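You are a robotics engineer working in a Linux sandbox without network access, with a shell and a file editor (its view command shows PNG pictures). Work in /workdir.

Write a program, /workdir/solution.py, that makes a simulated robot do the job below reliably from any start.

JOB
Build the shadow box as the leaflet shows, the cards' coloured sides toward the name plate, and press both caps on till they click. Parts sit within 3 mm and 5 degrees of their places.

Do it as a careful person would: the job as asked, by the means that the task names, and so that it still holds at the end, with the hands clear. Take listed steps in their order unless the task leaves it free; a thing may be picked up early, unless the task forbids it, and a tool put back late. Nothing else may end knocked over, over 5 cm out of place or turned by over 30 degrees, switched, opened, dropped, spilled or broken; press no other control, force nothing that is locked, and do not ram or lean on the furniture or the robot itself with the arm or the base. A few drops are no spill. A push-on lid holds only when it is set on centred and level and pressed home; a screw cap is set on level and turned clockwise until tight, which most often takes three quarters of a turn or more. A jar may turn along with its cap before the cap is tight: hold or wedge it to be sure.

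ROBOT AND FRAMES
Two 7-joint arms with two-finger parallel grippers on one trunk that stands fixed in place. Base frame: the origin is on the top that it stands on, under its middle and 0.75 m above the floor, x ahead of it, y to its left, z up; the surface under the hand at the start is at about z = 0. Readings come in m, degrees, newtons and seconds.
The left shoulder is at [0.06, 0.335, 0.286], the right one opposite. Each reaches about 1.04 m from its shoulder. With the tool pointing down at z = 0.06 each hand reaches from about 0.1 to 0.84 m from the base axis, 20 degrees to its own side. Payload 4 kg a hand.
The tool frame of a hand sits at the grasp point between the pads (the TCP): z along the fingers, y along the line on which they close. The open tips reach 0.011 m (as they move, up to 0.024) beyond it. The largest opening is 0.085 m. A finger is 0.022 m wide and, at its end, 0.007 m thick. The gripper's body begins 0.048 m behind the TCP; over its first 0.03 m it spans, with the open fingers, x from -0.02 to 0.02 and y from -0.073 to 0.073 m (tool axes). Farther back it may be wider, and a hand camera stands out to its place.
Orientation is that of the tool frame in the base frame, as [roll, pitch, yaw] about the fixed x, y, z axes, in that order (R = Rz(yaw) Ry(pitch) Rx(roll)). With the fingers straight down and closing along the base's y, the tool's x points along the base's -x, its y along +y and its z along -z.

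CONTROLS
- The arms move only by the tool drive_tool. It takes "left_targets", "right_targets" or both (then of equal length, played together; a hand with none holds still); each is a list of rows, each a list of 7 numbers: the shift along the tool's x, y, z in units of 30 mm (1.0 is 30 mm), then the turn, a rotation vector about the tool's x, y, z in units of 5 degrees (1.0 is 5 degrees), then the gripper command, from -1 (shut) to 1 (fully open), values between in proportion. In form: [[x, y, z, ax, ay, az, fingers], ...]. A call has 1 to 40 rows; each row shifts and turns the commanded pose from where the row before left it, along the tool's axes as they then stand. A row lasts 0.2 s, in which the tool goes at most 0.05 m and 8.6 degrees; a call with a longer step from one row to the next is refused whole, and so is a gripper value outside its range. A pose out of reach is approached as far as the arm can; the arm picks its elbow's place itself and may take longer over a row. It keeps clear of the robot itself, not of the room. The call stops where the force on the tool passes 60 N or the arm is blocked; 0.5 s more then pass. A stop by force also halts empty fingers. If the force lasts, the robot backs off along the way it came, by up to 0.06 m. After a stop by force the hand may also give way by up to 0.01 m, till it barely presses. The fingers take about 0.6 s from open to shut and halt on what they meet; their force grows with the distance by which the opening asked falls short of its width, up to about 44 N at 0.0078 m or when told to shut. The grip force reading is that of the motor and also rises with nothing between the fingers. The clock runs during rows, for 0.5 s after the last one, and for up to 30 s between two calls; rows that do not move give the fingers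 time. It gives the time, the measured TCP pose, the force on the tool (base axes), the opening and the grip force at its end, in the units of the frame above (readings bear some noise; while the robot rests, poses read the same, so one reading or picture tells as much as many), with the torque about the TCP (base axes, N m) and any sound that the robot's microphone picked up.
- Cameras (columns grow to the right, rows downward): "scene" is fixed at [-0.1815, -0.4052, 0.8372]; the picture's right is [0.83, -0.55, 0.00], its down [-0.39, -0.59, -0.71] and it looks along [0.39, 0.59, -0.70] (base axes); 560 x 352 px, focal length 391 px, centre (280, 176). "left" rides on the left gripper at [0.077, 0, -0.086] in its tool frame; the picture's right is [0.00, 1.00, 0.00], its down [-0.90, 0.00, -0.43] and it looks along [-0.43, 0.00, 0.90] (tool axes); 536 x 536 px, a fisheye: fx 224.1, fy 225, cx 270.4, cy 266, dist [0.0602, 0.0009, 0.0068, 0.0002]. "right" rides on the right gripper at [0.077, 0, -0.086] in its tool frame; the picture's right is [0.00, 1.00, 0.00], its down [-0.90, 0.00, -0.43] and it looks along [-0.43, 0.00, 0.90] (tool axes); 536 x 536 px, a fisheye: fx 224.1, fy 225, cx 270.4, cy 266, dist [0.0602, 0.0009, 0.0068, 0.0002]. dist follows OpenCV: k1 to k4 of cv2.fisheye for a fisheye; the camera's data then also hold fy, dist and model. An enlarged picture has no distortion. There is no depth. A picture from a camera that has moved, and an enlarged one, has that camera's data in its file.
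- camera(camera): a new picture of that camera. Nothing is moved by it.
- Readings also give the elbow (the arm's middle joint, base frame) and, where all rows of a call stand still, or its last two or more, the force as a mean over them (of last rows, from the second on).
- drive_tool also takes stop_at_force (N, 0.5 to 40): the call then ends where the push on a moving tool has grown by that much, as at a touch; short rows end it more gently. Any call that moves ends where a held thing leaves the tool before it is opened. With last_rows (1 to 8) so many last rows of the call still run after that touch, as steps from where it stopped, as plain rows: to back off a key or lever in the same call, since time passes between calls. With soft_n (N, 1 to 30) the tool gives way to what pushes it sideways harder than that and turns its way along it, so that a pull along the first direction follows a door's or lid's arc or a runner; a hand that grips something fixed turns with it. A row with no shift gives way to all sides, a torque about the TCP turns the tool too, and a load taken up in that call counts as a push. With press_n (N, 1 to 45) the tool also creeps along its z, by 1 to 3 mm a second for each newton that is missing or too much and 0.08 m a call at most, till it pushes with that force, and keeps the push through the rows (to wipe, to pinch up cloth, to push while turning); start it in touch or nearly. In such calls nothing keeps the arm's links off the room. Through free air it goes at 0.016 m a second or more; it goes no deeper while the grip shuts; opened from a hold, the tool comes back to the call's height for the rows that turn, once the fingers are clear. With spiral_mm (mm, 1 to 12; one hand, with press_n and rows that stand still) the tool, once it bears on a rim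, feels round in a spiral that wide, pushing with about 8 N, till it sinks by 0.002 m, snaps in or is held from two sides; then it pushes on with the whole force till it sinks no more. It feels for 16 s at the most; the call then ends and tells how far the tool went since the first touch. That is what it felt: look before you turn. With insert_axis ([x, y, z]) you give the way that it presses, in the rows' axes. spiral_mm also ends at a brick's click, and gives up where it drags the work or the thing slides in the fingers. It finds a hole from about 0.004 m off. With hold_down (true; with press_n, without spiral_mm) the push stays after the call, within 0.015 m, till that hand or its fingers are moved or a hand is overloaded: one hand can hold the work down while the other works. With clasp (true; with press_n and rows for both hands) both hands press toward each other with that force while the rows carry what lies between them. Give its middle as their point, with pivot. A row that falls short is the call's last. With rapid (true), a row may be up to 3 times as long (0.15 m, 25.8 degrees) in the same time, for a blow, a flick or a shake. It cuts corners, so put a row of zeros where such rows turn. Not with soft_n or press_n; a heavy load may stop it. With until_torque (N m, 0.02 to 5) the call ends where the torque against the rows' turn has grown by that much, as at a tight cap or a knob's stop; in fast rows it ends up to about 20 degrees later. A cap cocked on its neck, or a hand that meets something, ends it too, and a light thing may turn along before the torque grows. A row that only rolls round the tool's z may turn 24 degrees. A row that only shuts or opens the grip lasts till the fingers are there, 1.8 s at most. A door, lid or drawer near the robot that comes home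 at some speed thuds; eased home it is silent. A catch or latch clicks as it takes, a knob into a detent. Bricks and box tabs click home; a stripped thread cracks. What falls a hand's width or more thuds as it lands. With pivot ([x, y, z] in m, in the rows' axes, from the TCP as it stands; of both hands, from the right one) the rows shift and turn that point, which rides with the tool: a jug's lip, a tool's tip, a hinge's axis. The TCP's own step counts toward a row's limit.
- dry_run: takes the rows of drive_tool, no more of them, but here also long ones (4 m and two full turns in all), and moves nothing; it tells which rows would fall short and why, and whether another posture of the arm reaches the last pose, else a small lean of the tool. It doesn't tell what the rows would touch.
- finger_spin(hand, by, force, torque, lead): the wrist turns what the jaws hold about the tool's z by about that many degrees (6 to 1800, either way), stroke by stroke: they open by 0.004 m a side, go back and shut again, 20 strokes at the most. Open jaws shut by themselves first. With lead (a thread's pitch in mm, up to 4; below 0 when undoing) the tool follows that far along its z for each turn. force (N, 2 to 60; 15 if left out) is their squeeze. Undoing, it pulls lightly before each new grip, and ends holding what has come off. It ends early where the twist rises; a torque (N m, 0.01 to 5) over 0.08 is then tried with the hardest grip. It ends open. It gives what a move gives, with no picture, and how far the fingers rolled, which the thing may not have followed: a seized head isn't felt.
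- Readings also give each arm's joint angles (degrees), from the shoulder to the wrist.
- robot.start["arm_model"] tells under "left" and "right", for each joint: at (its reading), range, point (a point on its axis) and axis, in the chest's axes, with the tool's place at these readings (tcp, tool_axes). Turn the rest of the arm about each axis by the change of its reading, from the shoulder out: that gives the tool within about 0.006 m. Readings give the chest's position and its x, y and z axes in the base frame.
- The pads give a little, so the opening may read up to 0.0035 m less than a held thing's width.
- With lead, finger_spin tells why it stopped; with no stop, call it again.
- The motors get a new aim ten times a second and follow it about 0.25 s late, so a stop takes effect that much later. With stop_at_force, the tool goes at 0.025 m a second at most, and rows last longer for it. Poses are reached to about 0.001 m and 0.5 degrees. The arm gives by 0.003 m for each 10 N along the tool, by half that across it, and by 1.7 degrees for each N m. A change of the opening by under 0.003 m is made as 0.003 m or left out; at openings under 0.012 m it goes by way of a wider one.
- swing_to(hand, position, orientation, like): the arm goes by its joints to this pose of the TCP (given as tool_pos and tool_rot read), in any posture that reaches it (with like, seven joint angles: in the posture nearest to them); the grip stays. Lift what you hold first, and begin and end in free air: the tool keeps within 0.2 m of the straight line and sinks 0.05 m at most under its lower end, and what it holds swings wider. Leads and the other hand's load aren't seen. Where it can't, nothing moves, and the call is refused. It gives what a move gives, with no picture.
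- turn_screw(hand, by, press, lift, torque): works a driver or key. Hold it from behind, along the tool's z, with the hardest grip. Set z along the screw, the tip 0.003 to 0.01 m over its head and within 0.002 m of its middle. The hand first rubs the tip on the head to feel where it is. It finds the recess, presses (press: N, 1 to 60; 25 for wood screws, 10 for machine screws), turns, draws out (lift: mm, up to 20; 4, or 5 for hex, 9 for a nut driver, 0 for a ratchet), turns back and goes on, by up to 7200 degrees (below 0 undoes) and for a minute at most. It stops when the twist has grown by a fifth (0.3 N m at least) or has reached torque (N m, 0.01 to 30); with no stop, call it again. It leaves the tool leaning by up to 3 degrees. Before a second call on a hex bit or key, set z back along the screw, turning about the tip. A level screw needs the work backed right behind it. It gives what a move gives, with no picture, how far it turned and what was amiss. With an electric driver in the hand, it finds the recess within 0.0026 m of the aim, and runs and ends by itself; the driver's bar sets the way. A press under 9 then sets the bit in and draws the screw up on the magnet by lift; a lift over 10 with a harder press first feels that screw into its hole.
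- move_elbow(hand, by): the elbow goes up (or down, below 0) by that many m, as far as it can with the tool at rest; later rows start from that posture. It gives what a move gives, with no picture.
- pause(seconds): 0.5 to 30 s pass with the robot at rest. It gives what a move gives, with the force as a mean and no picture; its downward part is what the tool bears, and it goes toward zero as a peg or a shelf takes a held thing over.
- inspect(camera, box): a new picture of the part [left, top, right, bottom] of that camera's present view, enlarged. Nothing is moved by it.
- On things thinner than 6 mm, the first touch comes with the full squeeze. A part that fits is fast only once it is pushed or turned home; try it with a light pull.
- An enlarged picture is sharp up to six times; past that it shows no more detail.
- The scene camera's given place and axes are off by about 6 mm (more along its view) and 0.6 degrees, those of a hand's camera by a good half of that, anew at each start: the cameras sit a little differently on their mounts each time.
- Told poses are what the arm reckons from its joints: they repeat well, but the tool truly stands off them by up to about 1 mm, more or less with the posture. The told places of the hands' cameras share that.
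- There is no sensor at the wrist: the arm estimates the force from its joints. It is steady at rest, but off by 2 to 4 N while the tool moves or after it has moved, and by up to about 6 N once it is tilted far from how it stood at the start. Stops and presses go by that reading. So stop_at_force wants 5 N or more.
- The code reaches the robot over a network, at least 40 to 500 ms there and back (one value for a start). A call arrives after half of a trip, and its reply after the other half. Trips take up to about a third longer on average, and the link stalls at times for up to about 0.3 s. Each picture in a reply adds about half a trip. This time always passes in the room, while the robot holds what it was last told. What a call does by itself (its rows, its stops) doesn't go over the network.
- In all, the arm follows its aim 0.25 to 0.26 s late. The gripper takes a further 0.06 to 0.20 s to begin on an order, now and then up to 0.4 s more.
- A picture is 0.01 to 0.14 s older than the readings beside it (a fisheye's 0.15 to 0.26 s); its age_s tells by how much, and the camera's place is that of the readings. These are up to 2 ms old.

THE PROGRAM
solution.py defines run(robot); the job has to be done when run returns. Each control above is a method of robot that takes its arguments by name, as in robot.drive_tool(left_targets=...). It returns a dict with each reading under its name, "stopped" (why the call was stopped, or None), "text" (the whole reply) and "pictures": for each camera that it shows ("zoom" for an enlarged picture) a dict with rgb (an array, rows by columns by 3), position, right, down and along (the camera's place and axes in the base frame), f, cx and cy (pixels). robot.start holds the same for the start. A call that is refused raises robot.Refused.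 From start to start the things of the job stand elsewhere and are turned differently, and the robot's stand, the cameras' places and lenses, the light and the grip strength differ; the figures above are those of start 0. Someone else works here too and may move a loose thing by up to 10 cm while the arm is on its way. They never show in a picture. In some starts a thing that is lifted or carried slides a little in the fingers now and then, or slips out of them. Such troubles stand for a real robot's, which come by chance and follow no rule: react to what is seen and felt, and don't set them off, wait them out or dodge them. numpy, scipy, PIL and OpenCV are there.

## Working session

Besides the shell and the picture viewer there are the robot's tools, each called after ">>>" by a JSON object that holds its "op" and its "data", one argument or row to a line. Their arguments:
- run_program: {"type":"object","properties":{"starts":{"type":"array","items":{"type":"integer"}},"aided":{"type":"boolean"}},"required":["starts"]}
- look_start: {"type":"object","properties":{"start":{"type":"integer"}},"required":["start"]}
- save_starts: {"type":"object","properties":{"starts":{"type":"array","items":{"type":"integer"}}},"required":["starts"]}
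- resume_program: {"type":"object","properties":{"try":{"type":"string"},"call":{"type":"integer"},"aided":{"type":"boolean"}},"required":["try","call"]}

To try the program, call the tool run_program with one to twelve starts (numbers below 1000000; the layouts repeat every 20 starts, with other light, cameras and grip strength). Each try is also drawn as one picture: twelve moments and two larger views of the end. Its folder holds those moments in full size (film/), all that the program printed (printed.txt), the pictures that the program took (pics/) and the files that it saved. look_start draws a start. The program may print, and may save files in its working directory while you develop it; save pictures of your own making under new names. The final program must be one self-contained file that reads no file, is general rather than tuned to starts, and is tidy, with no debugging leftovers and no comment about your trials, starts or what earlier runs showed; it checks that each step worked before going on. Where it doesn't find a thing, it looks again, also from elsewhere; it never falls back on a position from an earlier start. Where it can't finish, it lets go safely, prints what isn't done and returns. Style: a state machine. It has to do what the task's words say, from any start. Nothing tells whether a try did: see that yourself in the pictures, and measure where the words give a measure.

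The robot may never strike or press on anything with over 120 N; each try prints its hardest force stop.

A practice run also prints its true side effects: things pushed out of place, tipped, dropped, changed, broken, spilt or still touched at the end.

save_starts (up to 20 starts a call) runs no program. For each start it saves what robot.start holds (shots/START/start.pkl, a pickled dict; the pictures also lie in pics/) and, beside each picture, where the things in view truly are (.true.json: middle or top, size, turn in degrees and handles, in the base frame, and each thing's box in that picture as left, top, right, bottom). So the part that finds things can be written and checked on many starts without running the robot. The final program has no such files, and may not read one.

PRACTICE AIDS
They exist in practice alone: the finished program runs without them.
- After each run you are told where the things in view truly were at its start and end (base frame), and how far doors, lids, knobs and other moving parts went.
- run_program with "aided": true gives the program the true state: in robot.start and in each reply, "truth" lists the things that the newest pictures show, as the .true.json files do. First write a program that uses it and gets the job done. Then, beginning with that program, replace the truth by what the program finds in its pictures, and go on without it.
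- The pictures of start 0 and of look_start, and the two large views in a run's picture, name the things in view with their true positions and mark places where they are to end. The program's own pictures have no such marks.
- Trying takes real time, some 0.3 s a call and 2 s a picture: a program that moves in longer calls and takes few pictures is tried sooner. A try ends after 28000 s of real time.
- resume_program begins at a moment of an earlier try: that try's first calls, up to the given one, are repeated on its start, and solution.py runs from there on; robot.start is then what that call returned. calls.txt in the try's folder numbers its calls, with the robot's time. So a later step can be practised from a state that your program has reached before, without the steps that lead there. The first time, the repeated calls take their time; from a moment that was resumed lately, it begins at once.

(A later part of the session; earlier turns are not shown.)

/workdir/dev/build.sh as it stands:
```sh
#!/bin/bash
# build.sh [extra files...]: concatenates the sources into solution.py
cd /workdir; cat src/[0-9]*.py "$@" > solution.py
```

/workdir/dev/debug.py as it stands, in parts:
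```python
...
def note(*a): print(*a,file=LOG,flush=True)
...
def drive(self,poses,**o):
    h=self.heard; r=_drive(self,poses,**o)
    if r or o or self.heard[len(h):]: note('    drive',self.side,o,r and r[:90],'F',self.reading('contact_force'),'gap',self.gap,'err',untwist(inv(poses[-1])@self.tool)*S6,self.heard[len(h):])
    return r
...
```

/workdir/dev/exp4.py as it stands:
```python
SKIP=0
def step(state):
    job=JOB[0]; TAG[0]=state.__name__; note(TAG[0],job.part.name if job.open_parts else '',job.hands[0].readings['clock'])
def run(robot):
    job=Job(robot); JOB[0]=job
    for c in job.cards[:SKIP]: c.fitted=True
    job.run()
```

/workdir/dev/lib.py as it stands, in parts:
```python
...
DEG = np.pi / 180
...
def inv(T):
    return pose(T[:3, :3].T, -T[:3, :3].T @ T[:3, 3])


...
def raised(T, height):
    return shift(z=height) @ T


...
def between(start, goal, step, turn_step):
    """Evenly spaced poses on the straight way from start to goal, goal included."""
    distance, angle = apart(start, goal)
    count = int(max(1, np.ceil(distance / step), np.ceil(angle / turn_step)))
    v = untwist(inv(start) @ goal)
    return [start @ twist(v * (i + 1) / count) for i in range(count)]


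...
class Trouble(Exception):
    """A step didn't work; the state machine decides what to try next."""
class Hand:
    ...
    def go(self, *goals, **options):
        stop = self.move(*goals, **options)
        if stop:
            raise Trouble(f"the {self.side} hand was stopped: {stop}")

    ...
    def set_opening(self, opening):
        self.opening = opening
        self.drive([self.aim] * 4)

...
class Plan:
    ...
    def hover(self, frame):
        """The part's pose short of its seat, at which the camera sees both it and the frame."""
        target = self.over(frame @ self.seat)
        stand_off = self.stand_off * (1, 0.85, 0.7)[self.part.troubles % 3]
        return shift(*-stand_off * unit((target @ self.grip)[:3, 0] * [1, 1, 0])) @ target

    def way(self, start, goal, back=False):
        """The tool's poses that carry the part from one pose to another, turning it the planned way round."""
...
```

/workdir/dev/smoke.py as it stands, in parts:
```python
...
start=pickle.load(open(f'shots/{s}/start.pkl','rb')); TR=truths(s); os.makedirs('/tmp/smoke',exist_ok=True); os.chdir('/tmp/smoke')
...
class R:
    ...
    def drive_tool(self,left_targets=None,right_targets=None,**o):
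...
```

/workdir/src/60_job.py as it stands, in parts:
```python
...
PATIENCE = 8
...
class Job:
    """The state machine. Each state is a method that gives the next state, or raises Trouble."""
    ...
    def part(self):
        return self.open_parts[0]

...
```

```bash
cd /workdir; cat dev/troubles.py | head -30; for d in runs/0{19,20,21,23,25,27,28}_*; do [ -f $d/log.txt ] && awk -v d=${d#runs/} '/^[a-z_]+ (roof|first cap|second cap|[a-z]+ card) [0-9.]+$/{st=$0} /drive.*held thing left/{match($0,/row [0-9]+/); r=substr($0,RSTART,RLENGTH); match($0,/err.*/); print d, st, r, substr($0,RSTART,40)}' $d/log.txt; done; grep -l "Not fitted" runs/0{19,20,21,23,25,26,27,28}_*/printed.txt
```

```text
import sys,re,glob,collections
C=collections.defaultdict(list); n=0
for pat in sys.argv[1:]:
    for f in sorted(glob.glob(f'runs/{pat}*/log.txt')):
        n+=1; st=''
        for l in open(f):
            m=re.match(r'^([a-z_]+) ([a-z]+( [a-z]+)?) ([\d.]+)$',l.strip())
            if m and not l.startswith(('gap','short','press ')): st=(m.group(1),m.group(2).split()[-1])
            if 'Trouble:' in l and not l.startswith(' '):
                t=l.split('Trouble:')[1].strip(); t=re.sub(r'the (left|right) hand was stopped: stopped in row (\d+) \(\w+ hand\): ',r'',t)[:40]
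                C[st+(t,)].append(f[5:-8].replace('_start',':'))
print(n,'runs')
for k,v in sorted(C.items()): print(k,len(v),' '.join(sorted(set(v))))
019_start27 pick blue card 106.5 row 3 err [-0.03  0.68  0.21 -0.2   0.01  0.09
019_start27 pick teal card 363.1 row 3 err [-0.05  0.27 -0.13 -0.1   0.09  0.12
019_start27 follow_frame second cap 680.7 row 8 err [  0.31   0.32 -17.3    0.2    0.1  
019_start37 pick purple card 282.7 row 3 err [-0.11  0.01 -0.18  0.1  -0.1  -0.06
020_start44 pick gold card 519.9 row 3 err [ 0.18 -0.26 -0.48 -0.1  -0.33  0.12
020_start49 pick gold card 388.0 row 3 err [-0.28 -0.12 -0.61  0.2  -0.19 -0.07
020_start50 carry purple card 384.5 row 4 err [-218.48  -58.21   -0.68    0.42   -
021_start50 pick gold card 493.9 row 1 err [ -0.48   0.8  116.32   0.    -0.   
021_start63 carry pink card 186.5 row 4 err [-66.21 -35.72  11.52   2.15  -0.32 
021_start70 pick blue card 150.2 row 4 err [ 0.23 -0.71 14.96 -0.2   0.   -0.  
021_start70 pick blue card 265.6 row 3 err [ 0.31 -0.8  -0.72 -0.1   0.02  0.2 
023_start94 pick teal card 403.4 row 1 err [ 0.75  0.05 99.07  0.2  -0.    0.4 
025_start100 pick red card 278.7 row 4 err [13.98  0.13 27.07 -0.15  0.5  -0.09
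025_start100 pick red card 318.5 row 1 err [49.56  0.81 95.17 -0.    0.    0.  
025_start100 pick gold card 504.9 row 3 err [-0.03 -0.69 -0.48 -0.1   0.06 -0.12
025_start128 pick teal card 460.9 row 3 err [ 0.03  0.18 -1.04 -0.2  -0.06  0.02
027_start133 pick teal card 340.7 row 1 err [44.97  0.07 87.21  0.1   0.1  -0.  
027_start144 carry first cap 746.4 row 6 err [149.94 -57.89  54.15  -1.52   0.39 
028_start164 pick roof 530.1 row 3 err [ 0.21  0.12 -0.84 -0.2   0.    0.  
028_start167 pick gold card 414.2 row 1 err [ -0.25  -0.11 123.01   0.    -0.   
028_start171 pick roof 526.4 row 3 err [-0.52  0.48 -0.15  0.09  0.18 -0.26
runs/020_start50/printed.txt
runs/021_start49/printed.txt
runs/021_start70/printed.txt
runs/026_start133/printed.txt
runs/026_start144/printed.txt
runs/027_start144/printed.txt
runs/028_start171/printed.txt
```

```bash
cd /workdir; cat dev/exp7.py; echo ------; cat dev/exp5.py dev/exp6.py | head -70; head -5 runs/028_start171/calls.txt; ls runs/028_start171 shots/11
```

```text
# practice harness: lets cards go early in the carry, and records how they lie
def step(state):
    job=JOB[0]; TAG[0]=state.__name__; note(TAG[0],job.part.name if job.open_parts else '',job.hands[0].readings['clock'])
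def run(robot):
    job=Job(robot); JOB[0]=job
    rng=np.random.default_rng(int(abs(robot.start['left_tool_pos'][0]*1e4+robot.start['right_tool_pos'][1]*3e4)))
    k=int(rng.integers(0,4)); drops={k,k+3}
    carry=Job.carry; FALLS=[]
    def falling(self):
        i=self.cards.index(self.part)
        if i not in drops: return carry(self)
        plan,hand=self.plan,self.plan.hand
        goals=tuple(plan.way(hand.aim@inv(plan.grip),plan.hover(self.frame)@inv(self.part.held)@inv(plan.grip)))
        poses=[T for a,b in zip((hand.aim,)+goals,goals) for T in between(a,b,0.04,8*DEG)]
        r=min(int(rng.integers(1,6)),len(poses)-1); poses=poses[:r+2]
        rows=[hand.row(a,b) for a,b in zip([hand.aim]+poses,poses)]
        for row in rows[r:]: row[6]=-0.5
        reply=robot.drive_tool(**{hand.side+'_targets':rows}); hand.readings.update(reply); hand.aim=hand.tool; hand.opening=0.022
        spot=apply(hand.tool@self.part.held,0*X)*[1,1,0]; name=self.part.colour; TAG[0]='fallen'; first=len(VIEWS); truth=None
        hand.rise()
        for sight,d in ((-Z,0.45),(0.22*X-Z,0.36),(-0.22*X-Z,0.36)):
            h=self.watch(spot+0.05*Z,d,sight,12*DEG)
            if h: h.look(spot+box_corners((-0.22,-0.22,0.05),(0.22,0.22,0.05)))
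        for t in robot.camera(camera=h.side if h else hand.side).get('truth',[]):
            if name+' ' in t['name'] and 'card' in t['name']: truth=t
        print('DROP',name,'row',r,'at',spot[:2].round(3),truth and {k:v for k,v in truth.items() if k not in('name','box','size')})
        FALLS.append(dict(name=name,spot=spot,views=list(range(first,len(VIEWS))),truth=truth,stand=self.stand,frame=self.frame,
                          others={c.colour:c.pose for c in self.cards[i+1:]})); pickle.dump(FALLS,open('falls.pkl','wb'))
        self.part.fitted=True; self.part.held=None
        if i==max(drops): raise SystemError
        return self.next_part
    falling.__name__='carry'; Job.carry=falling
    global PATIENCE; PATIENCE=1
    try: job.run()
    except SystemError: pass
------
def run(robot):
    job=Job(robot); JOB[0]=job; left,right=job.hands
    left.park(); note('left parked',left.tool[:3,3],left.reading('elbow'))
    out=[]
    def probe(hand,T):
        way=[at_height(T,0.3),T]
        rows=[hand.row(a,b) for a,b in zip([hand.aim]+way,way)]
        return robot.dry_run(**{hand.side+'_targets':rows})['text']
    right.opening=0.022
    shown=0
    for heading in (-90,90):
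        right.travel(tips_at((0.25,0.2,0.3),heading*DEG)); right.set_opening(0.022)
        for lean in (0,20,-20):
            for y in (0.22,0.26,0.30,0.34,0.38,0.42):
                res=[]
                for x in (0.21,0.19,0.175,0.16,0.145,0.13):
                    T=tips_at((x,y,0.104),heading*DEG,lean*DEG); t=probe(right,T); ok='short' not in t
                    j,e=right.kinematics.postures(T)
                    c=clearance(hand_balls(T),left.kinematics.base_balls())
                    res.append(f"{'ok' if ok else 'NO'}{c*1e3:4.0f}"); out.append((heading,lean,x,y,t))
                    if not ok: break
                note(heading,lean,y,' '.join(res),'' if ok else t[:260])
    right.park()
    for heading in (-90,90):
        left.travel(tips_at((0.3,0.4,0.3),heading*DEG)); left.set_opening(0.022)
        for lean,y in ((0,0.45),(0,0.25),(20,0.40),(20,0.27)):
            res=[]
            for x in np.arange(0.27,0.1,-0.006):
                T=tips_at((x,y,0.104),heading*DEG,lean*DEG); d=np.linalg.norm(left.kinematics.wrist(T)-left.kinematics.shoulder)
                if d>0.262: continue
                t=probe(left,T); ok='short' not in t; res.append(f"{'ok' if ok else 'NO'}{d*1e3:4.0f}")
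                if not ok: break
            note('left',heading,lean,y,' '.join(res),'' if ok else t[:260])
    pickle.dump(out,open('out.pkl','wb'))
_grips=Card.grips
Card.grips=lambda self:[(c-(3 if abs(tilt_of(g@FINGERS_DOWN)/DEG-27)<1 and abs(abs(apply(g,CAMERA_PLACE)[0])-0.155)<0.002 else 0),g) for c,g in _grips(self)]
_seen_in=Card.seen_in
def seen_in(self,hand):
    held=_seen_in(self,hand)
    if held is not None:
        T=hand.tool@held; c=corners_from(apply(inv(T),hand.eye)); hand.look(apply(T,c[2:]))
        sv=View(hand.robot.start['pictures']['scene']); p=sv.project(apply(T,(0,0,-0.07)))
        r=hand.robot.inspect(camera='scene',box=[int(p[0]-50),int(p[1]-45),int(p[0]+50),int(p[1]+45)])
        pickle.dump(dict(T=T,frame=JOB[0].frame,pic=r['pictures']['zoom'],name=self.colour,end=np.sign(c[0,0])),open('scene_%04d.pkl'%hand.readings['clock'],'wb'))
    return held
Card.seen_in=seen_in
_set=Job.set_cap
def set_cap(self):
    if self.part.name=='first cap' and self.part.troubles==0: self.part.held=shift(2.2*MM,1.2*MM)@self.part.held
    return _set(self)
Job.set_cap=set_cap
1 14.2 s swing_to
2 14.3 s dry_run
3 16.3 s drive_tool
4 17.4 s pause
5 17.6 s camera
runs/028_start171:
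calls.txt
film
film.png
log.txt
pics
printed.txt
solution.py
views.pkl

shots/11:
pics
start.pkl
```

```bash
cd /workdir; cat > dev/exp8.py <<'E'
# practice harness: lets the roof or a cap go during the carry
def step(state):
    job=JOB[0]; TAG[0]=state.__name__; note(TAG[0],job.part.name if job.open_parts else '',job.hands[0].readings['clock'])
def run(robot):
    job=Job(robot); JOB[0]=job
    rng=np.random.default_rng(int(abs(robot.start['left_tool_pos'][0]*1e4+robot.start['right_tool_pos'][1]*3e4+robot.start['pictures']['left']['rgb'].sum())))
    full=rng.random()<0.25
    if not full:
        for c in job.cards: c.fitted=True
    drops={'roof':1.0} if full else {}
    drops[('first cap','second cap')[int(rng.integers(2))]]=float(rng.uniform(0,1))
    print('harness',full,drops)
    carry=Job.carry
    def falling(self):
        if self.part.name not in drops: return carry(self)
        share=drops.pop(self.part.name)
        plan,hand=self.plan,self.plan.hand
        goals=tuple(plan.way(hand.aim@inv(plan.grip),plan.hover(self.frame)@inv(self.part.held)@inv(plan.grip)))
        poses=[T for a,b in zip((hand.aim,)+goals,goals) for T in between(a,b,0.04,8*DEG)]
        r=int(share*len(poses)); poses=(poses+[poses[-1]]*3)[max(0,0):r+3]
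        if len(poses)>36: hand.drive(poses[:-36]); r-=len(poses)-36; poses=poses[-36:]
        rows=[hand.row(a,b) for a,b in zip([hand.aim]+poses,poses)]
        for row in rows[r:]: row[6]=0.0
        reply=robot.drive_tool(**{hand.side+'_targets':rows}); hand.readings.update(reply); hand.aim=hand.tool
        hand.set_opening(0.0425); hand.go(raised(hand.aim,0.04)); hand.set_opening(0)
        print('dropped at',(inv(self.frame)@hand.tool)[:3,3].round(3))
        raise Trouble('dropped by the harness')
    falling.__name__='carry'; Job.carry=falling
    global PATIENCE; PATIENCE=3
    job.run()
E
dev/build.sh dev/debug.py dev/exp4.py; for a in "8" "12 0.1 0" "6 0.15 5"; do timeout 250 python dev/smoke.py $a 2>&1 | tail -2; done; dev/build.sh dev/debug.py dev/exp8.py;  for a in "8" "12" "3"; do timeout 250 python dev/smoke.py $a 2>&1 | tail -5; done
```

```text
The shadow box is built, and both caps have clicked.
smoke ok 13
The shadow box is built, and both caps have clicked.
smoke ok 16
The shadow box is built, and both caps have clicked.
smoke ok 19
harness False {'second cap': 0.9807248499813519}
dropped at [ 0.04 -0.03  0.22]
second cap: dropped by the harness
The shadow box is built, and both caps have clicked.
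smoke ok 7
roof: dropped by the harness
dropped at [0.15 0.04 0.23]
second cap: dropped by the harness
The shadow box is built, and both caps have clicked.
smoke ok 12
harness False {'first cap': 0.684832743653152}
dropped at [-0.07 -0.07  0.23]
first cap: dropped by the harness
The shadow box is built, and both caps have clicked.
smoke ok 6
```

>>> {"op": "run_program", "data": {
  "starts": [0,1,2,3,4,5,6,9,10,11,14,18]
}}

```text
start 0: the program ran to its end; ended at 321 s after 213 calls; force stops 0; side effects: none; picture: runs/029_start0/film.png
truly, at the start (base frame, m): shadow box frame middle [0.217, 0.128, 0.071], turned 79.0 degrees; blue sky card middle [0.383, 0.44, 0.063], turned -84.0 degrees; pink ridge card middle [0.239, 0.424, 0.063], turned -84.0 degrees; orange ridge card middle [0.311, 0.432, 0.063], turned -84.0 degrees; red ridge card middle [0.168, 0.416, 0.063], turned -84.0 degrees; purple ridge card middle [0.347, 0.436, 0.063], turned -84.0 degrees; teal ridge card middle [0.204, 0.42, 0.063], turned -84.0 degrees; gold window card middle [0.275, 0.428, 0.063], turned -84.0 degrees; frosted roof middle [0.329, -0.141, 0.028], turned -85.0 degrees; gold pin cap middle [0.235, -0.22, 0.018], turned -64.0 degrees; gold pin cap middle [0.22, -0.181, 0.018], turned -85.0 degrees; shadow box leaflet middle [0.542, 0.144, 0.133], turned -89.0 degrees; roof board middle [0.304, -0.144, 0.008], turned -85.0 degrees; teal t-shirt middle [0.275, 0.681, 0.032], its own corners (two of the hem, then the upper outer ends) [[0.354, 0.685, 0.001], [0.282, 0.677, 0.001], [0.225, 0.779, 0.001], [0.329, 0.604, 0.001]], the middle of its top edge [0.191, 0.704, 0.005], 20% lying open; card stand middle [0.275, 0.428, 0.015], turned -84.0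 degrees
truly, at the end (base frame, m): shadow box frame middle [0.217, 0.127, 0.071], turned 79.0 degrees; blue sky card middle [0.383, 0.44, 0.063], turned -84.0 degrees; pink ridge card middle [0.239, 0.424, 0.063], turned -84.0 degrees; orange ridge card middle [0.311, 0.432, 0.063], turned -84.0 degrees; red ridge card middle [0.168, 0.416, 0.063], turned -84.0 degrees; purple ridge card middle [0.347, 0.436, 0.063], turned -84.0 degrees; teal ridge card middle [0.204, 0.42, 0.063], turned -84.0 degrees; gold window card middle [0.275, 0.428, 0.063], turned -84.0 degrees; frosted roof middle [0.206, 0.129, 0.139], turned -101.0 degrees; gold pin cap middle [0.19, 0.042, 0.144], turned -86.0 degrees; gold pin cap middle [0.223, 0.217, 0.143], turned -99.0 degrees; card stand middle [0.275, 0.428, 0.015], turned -84.0 degrees; shadow box leaflet middle [0.542, 0.144, 0.133], turned -89.0 degrees
harness False {'first cap': 0.7409998954580633}
dropped at [-0.04 -0.    0.23]
first cap: dropped by the harness
first cap: it lies a little off
The shadow box is built, and both caps have clicked.

start 1: the program ran to its end; ended at 398 s after 221 calls; force stops 0; side effects: none; picture: runs/029_start1/film.png
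truly, at the start (base frame, m): shadow box frame middle [0.216, -0.051, 0.071], turned -68.0 degrees; blue sky card middle [0.438, 0.208, 0.063], turned -86.0 degrees; pink ridge card middle [0.295, 0.198, 0.063], turned -86.0 degrees; orange ridge card middle [0.367, 0.203, 0.063], turned -86.0 degrees; red ridge card middle [0.223, 0.193, 0.063], turned -86.0 degrees; purple ridge card middle [0.402, 0.206, 0.063], turned -86.0 degrees; teal ridge card middle [0.259, 0.196, 0.063], turned -86.0 degrees; gold window card middle [0.331, 0.201, 0.063], turned -86.0 degrees; frosted roof middle [0.364, -0.404, 0.025], turned 91.0 degrees; gold pin cap middle [0.36, -0.219, 0.018], turned 12.0 degrees; gold pin cap middle [0.408, -0.236, 0.018], turned 146.0 degrees; shadow box leaflet middle [0.583, -0.115, 0.133], turned -91.0 degrees; roof board middle [0.323, -0.322, 0.008], turned -86.0 degrees; card stand middle [0.331, 0.201, 0.015], turned -86.0 degrees
truly, at the end (base frame, m): shadow box frame middle [0.216, -0.051, 0.071], turned -68.0 degrees; blue sky card middle [0.438, 0.208, 0.063], turned -86.0 degrees; pink ridge card middle [0.295, 0.198, 0.063], turned -86.0 degrees; orange ridge card middle [0.367, 0.203, 0.063], turned -86.0 degrees; red ridge card middle [0.223, 0.193, 0.063], turned -86.0 degrees; purple ridge card middle [0.402, 0.206, 0.063], turned -86.0 degrees; teal ridge card middle [0.259, 0.196, 0.063], turned -86.0 degrees; gold window card middle [0.331, 0.201, 0.063], turned -86.0 degrees; frosted roof middle [0.227, -0.048, 0.139], turned 112.0 degrees; gold pin cap middle [0.045, -0.551, 0.009], turned -7.0 degrees; gold pin cap middle [0.193, 0.036, 0.143], turned 159.0 degrees; teal t-shirt middle [0.325, 0.481, 0.032], its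 own corners (two of the hem, then the upper outer ends) [[0.404, 0.485, 0.001], [0.332, 0.477, 0.001], [0.276, 0.579, 0.001], [0.38, 0.404, 0.001]], the middle of its top edge [0.241, 0.504, 0.005], 20% lying open
harness False {'second cap': 0.5382764951077281}
dropped at [0.04 0.   0.23]
second cap: dropped by the harness
second cap: no hand can carry it to its place
second cap: no hand can carry it to its place
second cap: no hand can carry it to its place
Not fitted: second cap

start 2: the program ran to its end; ended at 395 s after 232 calls; force stops 0; side effects: none; picture: runs/029_start2/film.png
truly, at the start (base frame, m): shadow box frame middle [0.217, 0.053, 0.071], turned -104.0 degrees; blue sky card middle [0.381, 0.331, 0.063], turned -80.0 degrees; pink ridge card middle [0.239, 0.306, 0.063], turned -80.0 degrees; orange ridge card middle [0.31, 0.318, 0.063], turned -80.0 degrees; red ridge card middle [0.168, 0.294, 0.063], turned -80.0 degrees; purple ridge card middle [0.346, 0.324, 0.063], turned -80.0 degrees; teal ridge card middle [0.204, 0.3, 0.063], turned -80.0 degrees; gold window card middle [0.275, 0.312, 0.063], turned -80.0 degrees; frosted roof middle [0.311, -0.267, 0.028], turned 69.0 degrees; gold pin cap middle [0.221, -0.117, 0.018], turned -156.0 degrees; gold pin cap middle [0.201, -0.159, 0.018], turned -165.0 degrees; shadow box leaflet middle [0.548, 0.082, 0.133], turned -90.0 degrees; teal t-shirt middle [0.275, 0.581, 0.032], its own corners (two of the hem, then the upper outer ends) [[0.354, 0.585, 0.001], [0.282, 0.577, 0.001], [0.226, 0.679, 0.001], [0.33, 0.504, 0.001]], the middle of its top edge [0.191, 0.604, 0.005], 20% lying open; card stand middle [0.275, 0.312, 0.015], turned -80.0 degrees
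truly, at the end (base frame, m): shadow box frame middle [0.217, 0.053, 0.071], turned -104.0 degrees; blue sky card middle [0.381, 0.331, 0.063], turned -80.0 degrees; pink ridge card middle [0.239, 0.306, 0.063], turned -80.0 degrees; orange ridge card middle [0.31, 0.318, 0.063], turned -80.0 degrees; red ridge card middle [0.168, 0.294, 0.063], turned -80.0 degrees; purple ridge card middle [0.346, 0.324, 0.063], turned -80.0 degrees; teal ridge card middle [0.204, 0.3, 0.063], turned -80.0 degrees; gold window card middle [0.275, 0.312, 0.063], turned -80.0 degrees; frosted roof middle [0.228, 0.049, 0.139], turned 76.0 degrees; gold pin cap middle [0.25, 0.137, 0.143], turned -156.0 degrees; gold pin cap middle [0.216, -0.008, 0.143], turned -169.0 degrees; shadow box leaflet middle [0.548, 0.082, 0.133], turned -90.0 degrees; teal t-shirt middle [0.275, 0.581, 0.032], its own corners (two of the hem, then the upper outer ends) [[0.354, 0.585, 0.001], [0.282, 0.577, 0.001], [0.226, 0.679, 0.001], [0.33, 0.504, 0.001]], the middle of its top edge [0.191, 0.604, 0.005], 20% lying open; card stand middle [0.275, 0.312, 0.015], turned -80.0 degrees
harness False {'second cap': 0.9434341408339526}
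dropped at [0.04 0.   0.23]
second cap: dropped by the harness
second cap: no hand can carry it to its place
second cap: no hand can carry it to its place
second cap: no hand can carry it to its place
Not fitted: second cap

start 3: the program ran to its end; ended at 637 s after 324 calls; force stops 0; side effects: none; picture: runs/029_start3/film.png
truly, at the start (base frame, m): shadow box frame middle [0.237, 0.045, 0.071], turned -57.0 degrees; blue sky card middle [0.385, 0.318, 0.063], turned -83.0 degrees; pink ridge card middle [0.243, 0.3, 0.063], turned -83.0 degrees; orange ridge card middle [0.314, 0.309, 0.063], turned -83.0 degrees; red ridge card middle [0.171, 0.291, 0.063], turned -83.0 degrees; purple ridge card middle [0.35, 0.314, 0.063], turned -83.0 degrees; teal ridge card middle [0.207, 0.295, 0.063], turned -83.0 degrees; gold window card middle [0.278, 0.304, 0.063], turned -83.0 degrees; frosted roof middle [0.323, -0.273, 0.028], turned 103.0 degrees; gold pin cap middle [0.185, -0.28, 0.018], turned -177.0 degrees; gold pin cap middle [0.183, -0.326, 0.018], turned -135.0 degrees; shadow box leaflet middle [0.531, 0.106, 0.133], turned -89.0 degrees; card stand middle [0.278, 0.304, 0.015], turned -83.0 degrees; teal t-shirt middle [0.275, 0.581, 0.032], its own corners (two of the hem, then the upper outer ends) [[0.354, 0.585, 0.001], [0.282, 0.577, 0.001], [0.226, 0.679, 0.001], [0.33, 0.504, 0.001]], the middle of its top edge [0.191, 0.604, 0.005], 20% lying open; roof board middle [0.264, -0.266, 0.008], turned -90.0 degrees
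truly, at the end (base frame, m): shadow box frame middle [0.237, 0.045, 0.071], turned -57.0 degrees; blue sky card middle [0.385, 0.318, 0.063], turned -83.0 degrees; pink ridge card middle [0.243, 0.3, 0.063], turned -83.0 degrees; orange ridge card middle [0.314, 0.309, 0.063], turned -83.0 degrees; red ridge card middle [0.171, 0.291, 0.063], turned -83.0 degrees; purple ridge card middle [0.35, 0.314, 0.063], turned -83.0 degrees; teal ridge card middle [0.207, 0.295, 0.063], turned -83.0 degrees; gold window card middle [0.278, 0.304, 0.063], turned -83.0 degrees; frosted roof middle [0.247, 0.051, 0.139], turned 123.0 degrees; gold pin cap middle [0.197, 0.126, 0.143], turned -135.0 degrees; teal t-shirt middle [0.275, 0.581, 0.032], its own corners (two of the hem, then the upper outer ends) [[0.354, 0.585, 0.001], [0.282, 0.577, 0.001], [0.226, 0.679, 0.001], [0.33, 0.504, 0.001]], the middle of its top edge [0.191, 0.604, 0.005], 20% lying open; card stand middle [0.278, 0.304, 0.015], turned -83.0 degrees
harness False {'first cap': 0.684832743653152}
dropped at [-0.1  -0.04  0.23]
first cap: dropped by the harness
first cap: it isn't where it was
second cap: no hand can carry it to its place
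second cap: it is nowhere to be seen
second cap: it is nowhere to be seen
second cap: it is nowhere to be seen
Not fitted: second cap

start 4: the program ran to its end; ended at 428 s after 221 calls; force stops 0; side effects: none; picture: runs/029_start4/film.png
truly, at the start (base frame, m): shadow box frame middle [0.195, -0.021, 0.071], turned -145.0 degrees; blue sky card middle [0.436, 0.27, 0.063], turned -84.0 degrees; pink ridge card middle [0.293, 0.255, 0.063], turned -84.0 degrees; orange ridge card middle [0.365, 0.263, 0.063], turned -84.0 degrees; red ridge card middle [0.221, 0.248, 0.063], turned -84.0 degrees; purple ridge card middle [0.401, 0.266, 0.063], turned -84.0 degrees; teal ridge card middle [0.257, 0.252, 0.063], turned -84.0 degrees; gold window card middle [0.329, 0.259, 0.063], turned -84.0 degrees; frosted roof middle [0.368, -0.281, 0.028], turned -96.0 degrees; gold pin cap middle [0.26, -0.24, 0.018], turned -96.0 degrees; gold pin cap middle [0.263, -0.336, 0.018], turned -1.0 degrees; shadow box leaflet middle [0.599, -0.029, 0.133], turned -89.0 degrees; card stand middle [0.329, 0.259, 0.015], turned -84.0 degrees; roof board middle [0.343, -0.279, 0.008], turned -96.0 degrees
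truly, at the end (base frame, m): shadow box frame middle [0.195, -0.021, 0.071], turned -145.0 degrees; blue sky card middle [0.436, 0.27, 0.063], turned -84.0 degrees; pink ridge card middle [0.293, 0.255, 0.063], turned -84.0 degrees; orange ridge card middle [0.365, 0.263, 0.063], turned -84.0 degrees; red ridge card middle [0.221, 0.248, 0.063], turned -84.0 degrees; purple ridge card middle [0.401, 0.266, 0.063], turned -84.0 degrees; teal ridge card middle [0.257, 0.252, 0.063], turned -84.0 degrees; gold window card middle [0.329, 0.259, 0.063], turned -84.0 degrees; frosted roof middle [0.202, -0.029, 0.139], turned 35.0 degrees; gold pin cap middle [0.275, 0.022, 0.143], turned -85.0 degrees; gold pin cap middle [0.128, -0.081, 0.143], turned 14.0 degrees; roof board middle [0.343, -0.279, 0.008], turned -96.0 degrees
harness False {'first cap': 0.5610550981258875}
dropped at [-0.06  0.06  0.23]
first cap: dropped by the harness
second cap: it lies a little off
The shadow box is built, and both caps have clicked.

start 5: the program ran to its end; ended at 1176 s after 603 calls; force stops 0; side effects: none; picture: runs/029_start5/film.png
truly, at the start (base frame, m): shadow box frame middle [0.199, -0.059, 0.071], turned 170.0 degrees; blue sky card middle [0.382, 0.196, 0.063], turned -94.0 degrees; pink ridge card middle [0.238, 0.206, 0.063], turned -94.0 degrees; orange ridge card middle [0.31, 0.201, 0.063], turned -94.0 degrees; red ridge card middle [0.167, 0.211, 0.063], turned -94.0 degrees; purple ridge card middle [0.346, 0.198, 0.063], turned -94.0 degrees; teal ridge card middle [0.202, 0.208, 0.063], turned -94.0 degrees; gold window card middle [0.274, 0.203, 0.063], turned -94.0 degrees; frosted roof middle [0.318, -0.321, 0.028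], turned -102.0 degrees; gold pin cap middle [0.217, -0.238, 0.018], turned 178.0 degrees; gold pin cap middle [0.214, -0.332, 0.018], turned -117.0 degrees; shadow box leaflet middle [0.542, -0.045, 0.133], turned -92.0 degrees; roof board middle [0.294, -0.316, 0.008], turned -102.0 degrees; card stand middle [0.274, 0.203, 0.015], turned -94.0 degrees
truly, at the end (base frame, m): shadow box frame middle [0.199, -0.059, 0.071], turned 170.0 degrees; blue sky card middle [0.187, -0.126, 0.071], turned 170.0 degrees; pink ridge card middle [0.191, -0.107, 0.071], turned 170.0 degrees; orange ridge card middle [0.194, -0.089, 0.071], turned 171.0 degrees; red ridge card middle [0.197, -0.07, 0.071], turned 170.0 degrees; purple ridge card middle [0.2, -0.051, 0.071], turned 170.0 degrees; teal ridge card middle [0.203, -0.033, 0.071], turned 170.0 degrees; gold window card middle [0.207, -0.014, 0.071], turned 170.0 degrees; frosted roof middle [0.198, -0.07, 0.139], turned -9.0 degrees; gold pin cap middle [0.178, -0.118, 0.143], turned 160.0 degrees; teal t-shirt middle [0.275, 0.481, 0.032], its own corners (two of the hem, then the upper outer ends) [[0.354, 0.485, 0.001], [0.282, 0.477, 0.001], [0.226, 0.579, 0.001], [0.33, 0.404, 0.001]], the middle of its top edge [0.191, 0.504, 0.005], 20% lying open
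harness True {'roof': 1.0, 'second cap': 0.6638163840747151}
blue card: it catches on the mouth of its slot
dropped at [-0.06 -0.    0.23]
roof: dropped by the harness
dropped at [ 0.04 -0.03  0.23]
second cap: dropped by the harness
second cap: it is nowhere to be seen
second cap: it is nowhere to be seen
second cap: it is nowhere to be seen
Not fitted: second cap

start 6: the program ran to its end; ended at 363 s after 201 calls; force stops 0; side effects: none; picture: runs/029_start6/film.png
truly, at the start (base frame, m): shadow box frame middle [0.274, -0.01, 0.071], turned 132.0 degrees; blue sky card middle [0.384, 0.289, 0.063], turned -83.0 degrees; pink ridge card middle [0.241, 0.271, 0.063], turned -83.0 degrees; orange ridge card middle [0.313, 0.28, 0.063], turned -83.0 degrees; red ridge card middle [0.17, 0.262, 0.063], turned -83.0 degrees; purple ridge card middle [0.348, 0.285, 0.063], turned -83.0 degrees; teal ridge card middle [0.206, 0.267, 0.063], turned -83.0 degrees; gold window card middle [0.277, 0.276, 0.063], turned -83.0 degrees; frosted roof middle [0.32, -0.37, 0.025], turned -157.0 degrees; gold pin cap middle [0.29, -0.239, 0.018], turned 107.0 degrees; gold pin cap middle [0.216, -0.248, 0.018], turned -91.0 degrees; shadow box leaflet middle [0.533, -0.005, 0.133], turned -90.0 degrees; card stand middle [0.277, 0.276, 0.015], turned -83.0 degrees; roof board middle [0.262, -0.284, 0.008], turned -88.0 degrees; teal t-shirt middle [0.275, 0.531, 0.032], its own corners (two of the hem, then the upper outer ends) [[0.354, 0.535, 0.001], [0.282, 0.527, 0.001], [0.226, 0.629, 0.001], [0.33, 0.454, 0.001]], the middle of its top edge [0.191, 0.554, 0.005], 20% lying open
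truly, at the end (base frame, m): shadow box frame middle [0.274, -0.01, 0.071], turned 132.0 degrees; blue sky card middle [0.384, 0.289, 0.063], turned -83.0 degrees; pink ridge card middle [0.241, 0.271, 0.063], turned -83.0 degrees; orange ridge card middle [0.313, 0.28, 0.063], turned -83.0 degrees; red ridge card middle [0.17, 0.262, 0.063], turned -83.0 degrees; purple ridge card middle [0.348, 0.285, 0.063], turned -83.0 degrees; teal ridge card middle [0.206, 0.267, 0.063], turned -83.0 degrees; gold window card middle [0.277, 0.276, 0.063], turned -83.0 degrees; frosted roof middle [0.266, -0.017, 0.139], turned 132.0 degrees; gold pin cap middle [0.326, -0.084, 0.143], turned 86.0 degrees; gold pin cap middle [0.206, 0.049, 0.143], turned -134.0 degrees; teal t-shirt middle [0.275, 0.531, 0.032], its own corners (two of the hem, then the upper outer ends) [[0.354, 0.535, 0.001], [0.282, 0.527, 0.001], [0.226, 0.629, 0.001], [0.33, 0.454, 0.001]], the middle of its top edge [0.191, 0.554, 0.005], 20% lying open; card stand middle [0.277, 0.276, 0.015], turned -83.0 degrees; shadow box leaflet middle [0.534, -0.005, 0.133], turned -90.0 degrees
harness False {'first cap': 0.5497050234619206}
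dropped at [-0.08  0.01  0.23]
first cap: dropped by the harness
The shadow box is built, and both caps have clicked.

start 9: the program ran to its end; ended at 547 s after 304 calls; force stops 0; side effects: none; picture: runs/029_start9/film.png
truly, at the start (base frame, m): shadow box frame middle [0.213, 0.045, 0.071], turned 4.0 degrees; blue sky card middle [0.385, 0.287, 0.063], turned -96.0 degrees; pink ridge card middle [0.242, 0.302, 0.063], turned -96.0 degrees; orange ridge card middle [0.314, 0.294, 0.063], turned -96.0 degrees; red ridge card middle [0.171, 0.309, 0.063], turned -96.0 degrees; purple ridge card middle [0.35, 0.291, 0.063], turned -96.0 degrees; teal ridge card middle [0.206, 0.306, 0.063], turned -96.0 degrees; gold window card middle [0.278, 0.298, 0.063], turned -96.0 degrees; frosted roof middle [0.335, -0.313, 0.027], turned 15.0 degrees; gold pin cap middle [0.278, -0.153, 0.018], turned 167.0 degrees; gold pin cap middle [0.267, -0.205, 0.018], turned -67.0 degrees; shadow box leaflet middle [0.537, 0.039, 0.133], turned -88.0 degrees; card stand middle [0.278, 0.298, 0.015], turned -96.0 degrees; teal t-shirt middle [0.275, 0.581, 0.032], its own corners (two of the hem, then the upper outer ends) [[0.354, 0.585, 0.001], [0.282, 0.577, 0.001], [0.226, 0.679, 0.001], [0.33, 0.504, 0.001]], the middle of its top edge [0.191, 0.604, 0.005], 20% lying open; roof board middle [0.254, -0.253, 0.008], turned -84.0 degrees
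truly, at the end (base frame, m): shadow box frame middle [0.213, 0.045, 0.071], turned 4.0 degrees; blue sky card middle [0.385, 0.287, 0.063], turned -96.0 degrees; pink ridge card middle [0.242, 0.302, 0.063], turned -96.0 degrees; orange ridge card middle [0.314, 0.294, 0.063], turned -96.0 degrees; red ridge card middle [0.171, 0.309, 0.063], turned -96.0 degrees; purple ridge card middle [0.35, 0.291, 0.063], turned -96.0 degrees; teal ridge card middle [0.206, 0.306, 0.063], turned -96.0 degrees; gold window card middle [0.278, 0.298, 0.063], turned -96.0 degrees; frosted roof middle [0.212, 0.057, 0.139], turned -176.0 degrees; gold pin cap middle [0.301, 0.063, 0.143], turned -165.0 degrees; gold pin cap middle [0.276, 0.086, 0.143], turned -41.0 degrees; card stand middle [0.278, 0.298, 0.015], turned -96.0 degrees; teal t-shirt middle [0.275, 0.581, 0.032], its own corners (two of the hem, then the upper outer ends) [[0.354, 0.585, 0.001], [0.282, 0.577, 0.001], [0.226, 0.679, 0.001], [0.33, 0.504, 0.001]], the middle of its top edge [0.191, 0.604, 0.005], 20% lying open
harness False {'first cap': 0.9764194112367237}
dropped at [0.07 0.03 0.23]
first cap: dropped by the harness
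second cap: it is nowhere to be seen
second cap: it is nowhere to be seen
second cap: it is nowhere to be seen
second cap: it is nowhere to be seen
Not fitted: second cap

start 10: the program ran to its end; ended at 996 s after 604 calls; force stops 2, the hardest at 75 N; side effects: none; picture: runs/029_start10/film.png
truly, at the start (base frame, m): shadow box frame middle [0.253, 0.025, 0.071], turned 85.0 degrees; blue sky card middle [0.381, 0.253, 0.063], turned -101.0 degrees; pink ridge card middle [0.24, 0.28, 0.063], turned -101.0 degrees; orange ridge card middle [0.31, 0.267, 0.063], turned -101.0 degrees; red ridge card middle [0.169, 0.294, 0.063], turned -101.0 degrees; purple ridge card middle [0.346, 0.26, 0.063], turned -101.0 degrees; teal ridge card middle [0.204, 0.287, 0.063], turned -101.0 degrees; gold window card middle [0.275, 0.274, 0.063], turned -101.0 degrees; frosted roof middle [0.313, -0.259, 0.028], turned -105.0 degrees; gold pin cap middle [0.212, -0.202, 0.018], turned -105.0 degrees; gold pin cap middle [0.197, -0.26, 0.018], turned -105.0 degrees; shadow box leaflet middle [0.55, 0.048, 0.133], turned -90.0 degrees; card stand middle [0.275, 0.274, 0.015], turned -101.0 degrees; teal t-shirt middle [0.275, 0.581, 0.032], its own corners (two of the hem, then the upper outer ends) [[0.354, 0.585, 0.001], [0.282, 0.577, 0.001], [0.226, 0.679, 0.001], [0.33, 0.504, 0.001]], the middle of its top edge [0.191, 0.604, 0.005], 20% lying open; roof board middle [0.289, -0.253, 0.008], turned -105.0 degrees
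truly, at the end (base frame, m): shadow box frame middle [0.252, 0.026, 0.071], turned 85.0 degrees; blue sky card middle [0.184, 0.033, 0.071], turned 85.0 degrees; pink ridge card middle [0.203, 0.031, 0.071], turned 85.0 degrees; orange ridge card middle [0.222, 0.029, 0.071], turned 85.0 degrees; red ridge card middle [0.24, 0.027, 0.071], turned 85.0 degrees; purple ridge card middle [0.26, 0.025, 0.071], turned 85.0 degrees; teal ridge card middle [0.278, 0.024, 0.071], turned 85.0 degrees; frosted roof middle [0.241, 0.028, 0.139], turned -94.0 degrees; gold pin cap middle [0.233, -0.062, 0.143], turned -95.0 degrees; gold pin cap middle [0.192, -0.083, 0.01], turned -83.0 degrees; teal t-shirt middle [0.275, 0.581, 0.032], its own corners (two of the hem, then the upper outer ends) [[0.354, 0.585, 0.001], [0.282, 0.577, 0.001], [0.226, 0.679, 0.001], [0.33, 0.504, 0.001]], the middle of its top edge [0.191, 0.604, 0.005], 20% lying open; roof board middle [0.289, -0.253, 0.008], turned -105.0 degrees
harness True {'roof': 1.0, 'first cap': 0.8740717739285302}
pink card: the left hand was stopped: stopped in row 1 (left hand): the held thing left the tool; the commanded pose is now the measured one
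dropped at [-0.06 -0.    0.23]
roof: dropped by the harness
dropped at [-0.11  0.04  0.23]
first cap: dropped by the harness
first cap: no hand can carry it to its place
second cap: no hand can carry it to its place
second cap: no hand can carry it to its place
second cap: no hand can carry it to its place
second cap: no hand can carry it to its place
Not fitted: second cap

start 11: the program ran to its end; ended at 541 s after 304 calls; force stops 0; side effects: none; picture: runs/029_start11/film.png
truly, at the start (base frame, m): shadow box frame middle [0.242, 0.058, 0.071], turned -162.0 degrees; blue sky card middle [0.384, 0.3, 0.063], turned -98.0 degrees; pink ridge card middle [0.242, 0.319, 0.063], turned -98.0 degrees; orange ridge card middle [0.313, 0.309, 0.063], turned -98.0 degrees; red ridge card middle [0.17, 0.328, 0.063], turned -98.0 degrees; purple ridge card middle [0.349, 0.304, 0.063], turned -98.0 degrees; teal ridge card middle [0.206, 0.323, 0.063], turned -98.0 degrees; gold window card middle [0.277, 0.314, 0.063], turned -98.0 degrees; frosted roof middle [0.305, -0.208, 0.028], turned -86.0 degrees; gold pin cap middle [0.197, -0.137, 0.018], turned -74.0 degrees; gold pin cap middle [0.213, -0.306, 0.018], turned 166.0 degrees; shadow box leaflet middle [0.542, 0.04, 0.133], turned -88.0 degrees; roof board middle [0.28, -0.21, 0.008], turned -86.0 degrees; teal t-shirt middle [0.275, 0.581, 0.032], its own corners (two of the hem, then the upper outer ends) [[0.354, 0.585, 0.001], [0.282, 0.577, 0.001], [0.226, 0.679, 0.001], [0.33, 0.504, 0.001]], the middle of its top edge [0.191, 0.604, 0.005], 20% lying open; card stand middle [0.277, 0.314, 0.015], turned -98.0 degrees
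truly, at the end (base frame, m): shadow box frame middle [0.242, 0.058, 0.071], turned -162.0 degrees; blue sky card middle [0.384, 0.3, 0.063], turned -98.0 degrees; pink ridge card middle [0.242, 0.319, 0.063], turned -98.0 degrees; orange ridge card middle [0.313, 0.309, 0.063], turned -98.0 degrees; red ridge card middle [0.17, 0.328, 0.063], turned -98.0 degrees; purple ridge card middle [0.349, 0.304, 0.063], turned -98.0 degrees; teal ridge card middle [0.206, 0.323, 0.063], turned -98.0 degrees; gold window card middle [0.277, 0.314, 0.063], turned -98.0 degrees; frosted roof middle [0.245, 0.047, 0.139], turned -162.0 degrees; gold pin cap middle [0.292, 0.034, 0.143], turned -88.0 degrees; gold pin cap middle [0.33, 0.075, 0.143], turned 149.0 degrees; teal t-shirt middle [0.275, 0.581, 0.032], its own corners (two of the hem, then the upper outer ends) [[0.354, 0.585, 0.001], [0.282, 0.577, 0.001], [0.226, 0.679, 0.001], [0.33, 0.504, 0.001]], the middle of its top edge [0.191, 0.604, 0.005], 20% lying open; card stand middle [0.277, 0.314, 0.015], turned -98.0 degrees
harness False {'first cap': 0.6829366430862315}
dropped at [-0.11 -0.04  0.23]
first cap: dropped by the harness
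second cap: it is nowhere to be seen
second cap: it is nowhere to be seen
second cap: it is nowhere to be seen
second cap: it is nowhere to be seen
Not fitted: second cap

start 14: the program ran to its end; ended at 324 s after 216 calls; force stops 0; side effects: none; picture: runs/029_start14/film.png
truly, at the start (base frame, m): shadow box frame middle [0.276, 0.068, 0.071], turned 77.0 degrees; blue sky card middle [0.486, 0.285, 0.063], turned -90.0 degrees; pink ridge card middle [0.342, 0.285, 0.063], turned -90.0 degrees; orange ridge card middle [0.414, 0.285, 0.063], turned -90.0 degrees; red ridge card middle [0.27, 0.285, 0.063], turned -90.0 degrees; purple ridge card middle [0.45, 0.285, 0.063], turned -90.0 degrees; teal ridge card middle [0.306, 0.285, 0.063], turned -90.0 degrees; gold window card middle [0.378, 0.285, 0.063], turned -90.0 degrees; frosted roof middle [0.418, -0.174, 0.028], turned 74.0 degrees; gold pin cap middle [0.293, -0.161, 0.018], turned -175.0 degrees; gold pin cap middle [0.316, -0.332, 0.01], turned -166.0 degrees; teal t-shirt middle [0.375, 0.581, 0.032], its own corners (two of the hem, then the upper outer ends) [[0.454, 0.585, 0.001], [0.382, 0.577, 0.001], [0.326, 0.679, 0.001], [0.43, 0.504, 0.001]], the middle of its top edge [0.291, 0.604, 0.005], 20% lying open; card stand middle [0.378, 0.285, 0.015], turned -90.0 degrees; roof board middle [0.368, -0.215, 0.008], turned -90.0 degrees; shadow box leaflet middle [0.651, 0.114, 0.133], turned -90.0 degrees
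truly, at the end (base frame, m): shadow box frame middle [0.276, 0.068, 0.071], turned 77.0 degrees; blue sky card middle [0.486, 0.285, 0.063], turned -90.0 degrees; pink ridge card middle [0.342, 0.285, 0.063], turned -90.0 degrees; orange ridge card middle [0.414, 0.285, 0.063], turned -90.0 degrees; red ridge card middle [0.27, 0.285, 0.063], turned -90.0 degrees; purple ridge card middle [0.45, 0.285, 0.063], turned -90.0 degrees; teal ridge card middle [0.306, 0.285, 0.063], turned -90.0 degrees; gold window card middle [0.378, 0.285, 0.063], turned -90.0 degrees; frosted roof middle [0.266, 0.07, 0.139], turned 77.0 degrees; gold pin cap middle [0.245, -0.017, 0.143], turned 174.0 degrees; gold pin cap middle [0.286, 0.157, 0.143], turned 166.0 degrees; teal t-shirt middle [0.375, 0.581, 0.032], its own corners (two of the hem, then the upper outer ends) [[0.454, 0.585, 0.001], [0.382, 0.577, 0.001], [0.326, 0.679, 0.001], [0.43, 0.504, 0.001]], the middle of its top edge [0.291, 0.604, 0.005], 20% lying open; card stand middle [0.378, 0.285, 0.015], turned -90.0 degrees; shadow box leaflet middle [0.651, 0.114, 0.133], turned -90.0 degrees
harness False {'first cap': 0.6067776722185593}
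first cap: it lies a little off
dropped at [-0.17 -0.02  0.23]
first cap: dropped by the harness
The shadow box is built, and both caps have clicked.

start 18: the program ran to its end; ended at 452 s after 263 calls; force stops 0; side effects: none; picture: runs/029_start18/film.png
truly, at the start (base frame, m): shadow box frame middle [0.178, 0.145, 0.071], turned -108.0 degrees; blue sky card middle [0.385, 0.434, 0.063], turned -82.0 degrees; pink ridge card middle [0.243, 0.415, 0.063], turned -82.0 degrees; orange ridge card middle [0.314, 0.425, 0.063], turned -82.0 degrees; red ridge card middle [0.171, 0.405, 0.063], turned -82.0 degrees; purple ridge card middle [0.35, 0.429, 0.063], turned -82.0 degrees; teal ridge card middle [0.207, 0.41, 0.063], turned -82.0 degrees; gold window card middle [0.278, 0.42, 0.063], turned -82.0 degrees; frosted roof middle [0.296, -0.13, 0.028], turned -88.0 degrees; gold pin cap middle [0.18, -0.091, 0.018], turned -51.0 degrees; gold pin cap middle [0.189, -0.138, 0.018], turned 172.0 degrees; shadow box leaflet middle [0.536, 0.135, 0.133], turned -92.0 degrees; card stand middle [0.278, 0.42, 0.015], turned -82.0 degrees; teal t-shirt middle [0.275, 0.681, 0.032], its own corners (two of the hem, then the upper outer ends) [[0.354, 0.685, 0.001], [0.282, 0.677, 0.001], [0.225, 0.779, 0.001], [0.329, 0.604, 0.001]], the middle of its top edge [0.191, 0.704, 0.005], 20% lying open; roof board middle [0.271, -0.131, 0.008], turned -88.0 degrees
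truly, at the end (base frame, m): shadow box frame middle [0.178, 0.145, 0.071], turned -107.0 degrees; blue sky card middle [0.385, 0.434, 0.063], turned -82.0 degrees; pink ridge card middle [0.243, 0.415, 0.063], turned -82.0 degrees; orange ridge card middle [0.314, 0.425, 0.063], turned -82.0 degrees; red ridge card middle [0.171, 0.405, 0.063], turned -82.0 degrees; purple ridge card middle [0.35, 0.429, 0.063], turned -82.0 degrees; teal ridge card middle [0.207, 0.41, 0.063], turned -82.0 degrees; gold window card middle [0.278, 0.42, 0.063], turned -82.0 degrees; frosted roof middle [0.189, 0.141, 0.139], turned -107.0 degrees; gold pin cap middle [0.215, 0.227, 0.143], turned -13.0 degrees; gold pin cap middle [0.162, 0.056, 0.143], turned 151.0 degrees; teal t-shirt middle [0.275, 0.681, 0.032], its own corners (two of the hem, then the upper outer ends) [[0.354, 0.685, 0.001], [0.282, 0.677, 0.001], [0.225, 0.779, 0.001], [0.329, 0.604, 0.001]], the middle of its top edge [0.191, 0.704, 0.005], 20% lying open; card stand middle [0.278, 0.42, 0.015], turned -82.0 degrees; shadow box leaflet middle [0.536, 0.135, 0.133], turned -92.0 degrees
harness False {'second cap': 0.06465537369065666}
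first cap: the left hand was stopped: stopped in row 3 (left hand): the held thing left the tool; the commanded pose is now the measured one
second cap: it isn't where it was
dropped at [0.16 0.06 0.23]
second cap: dropped by the harness
second cap: it lies a little off
The shadow box is built, and both caps have clicked.
```

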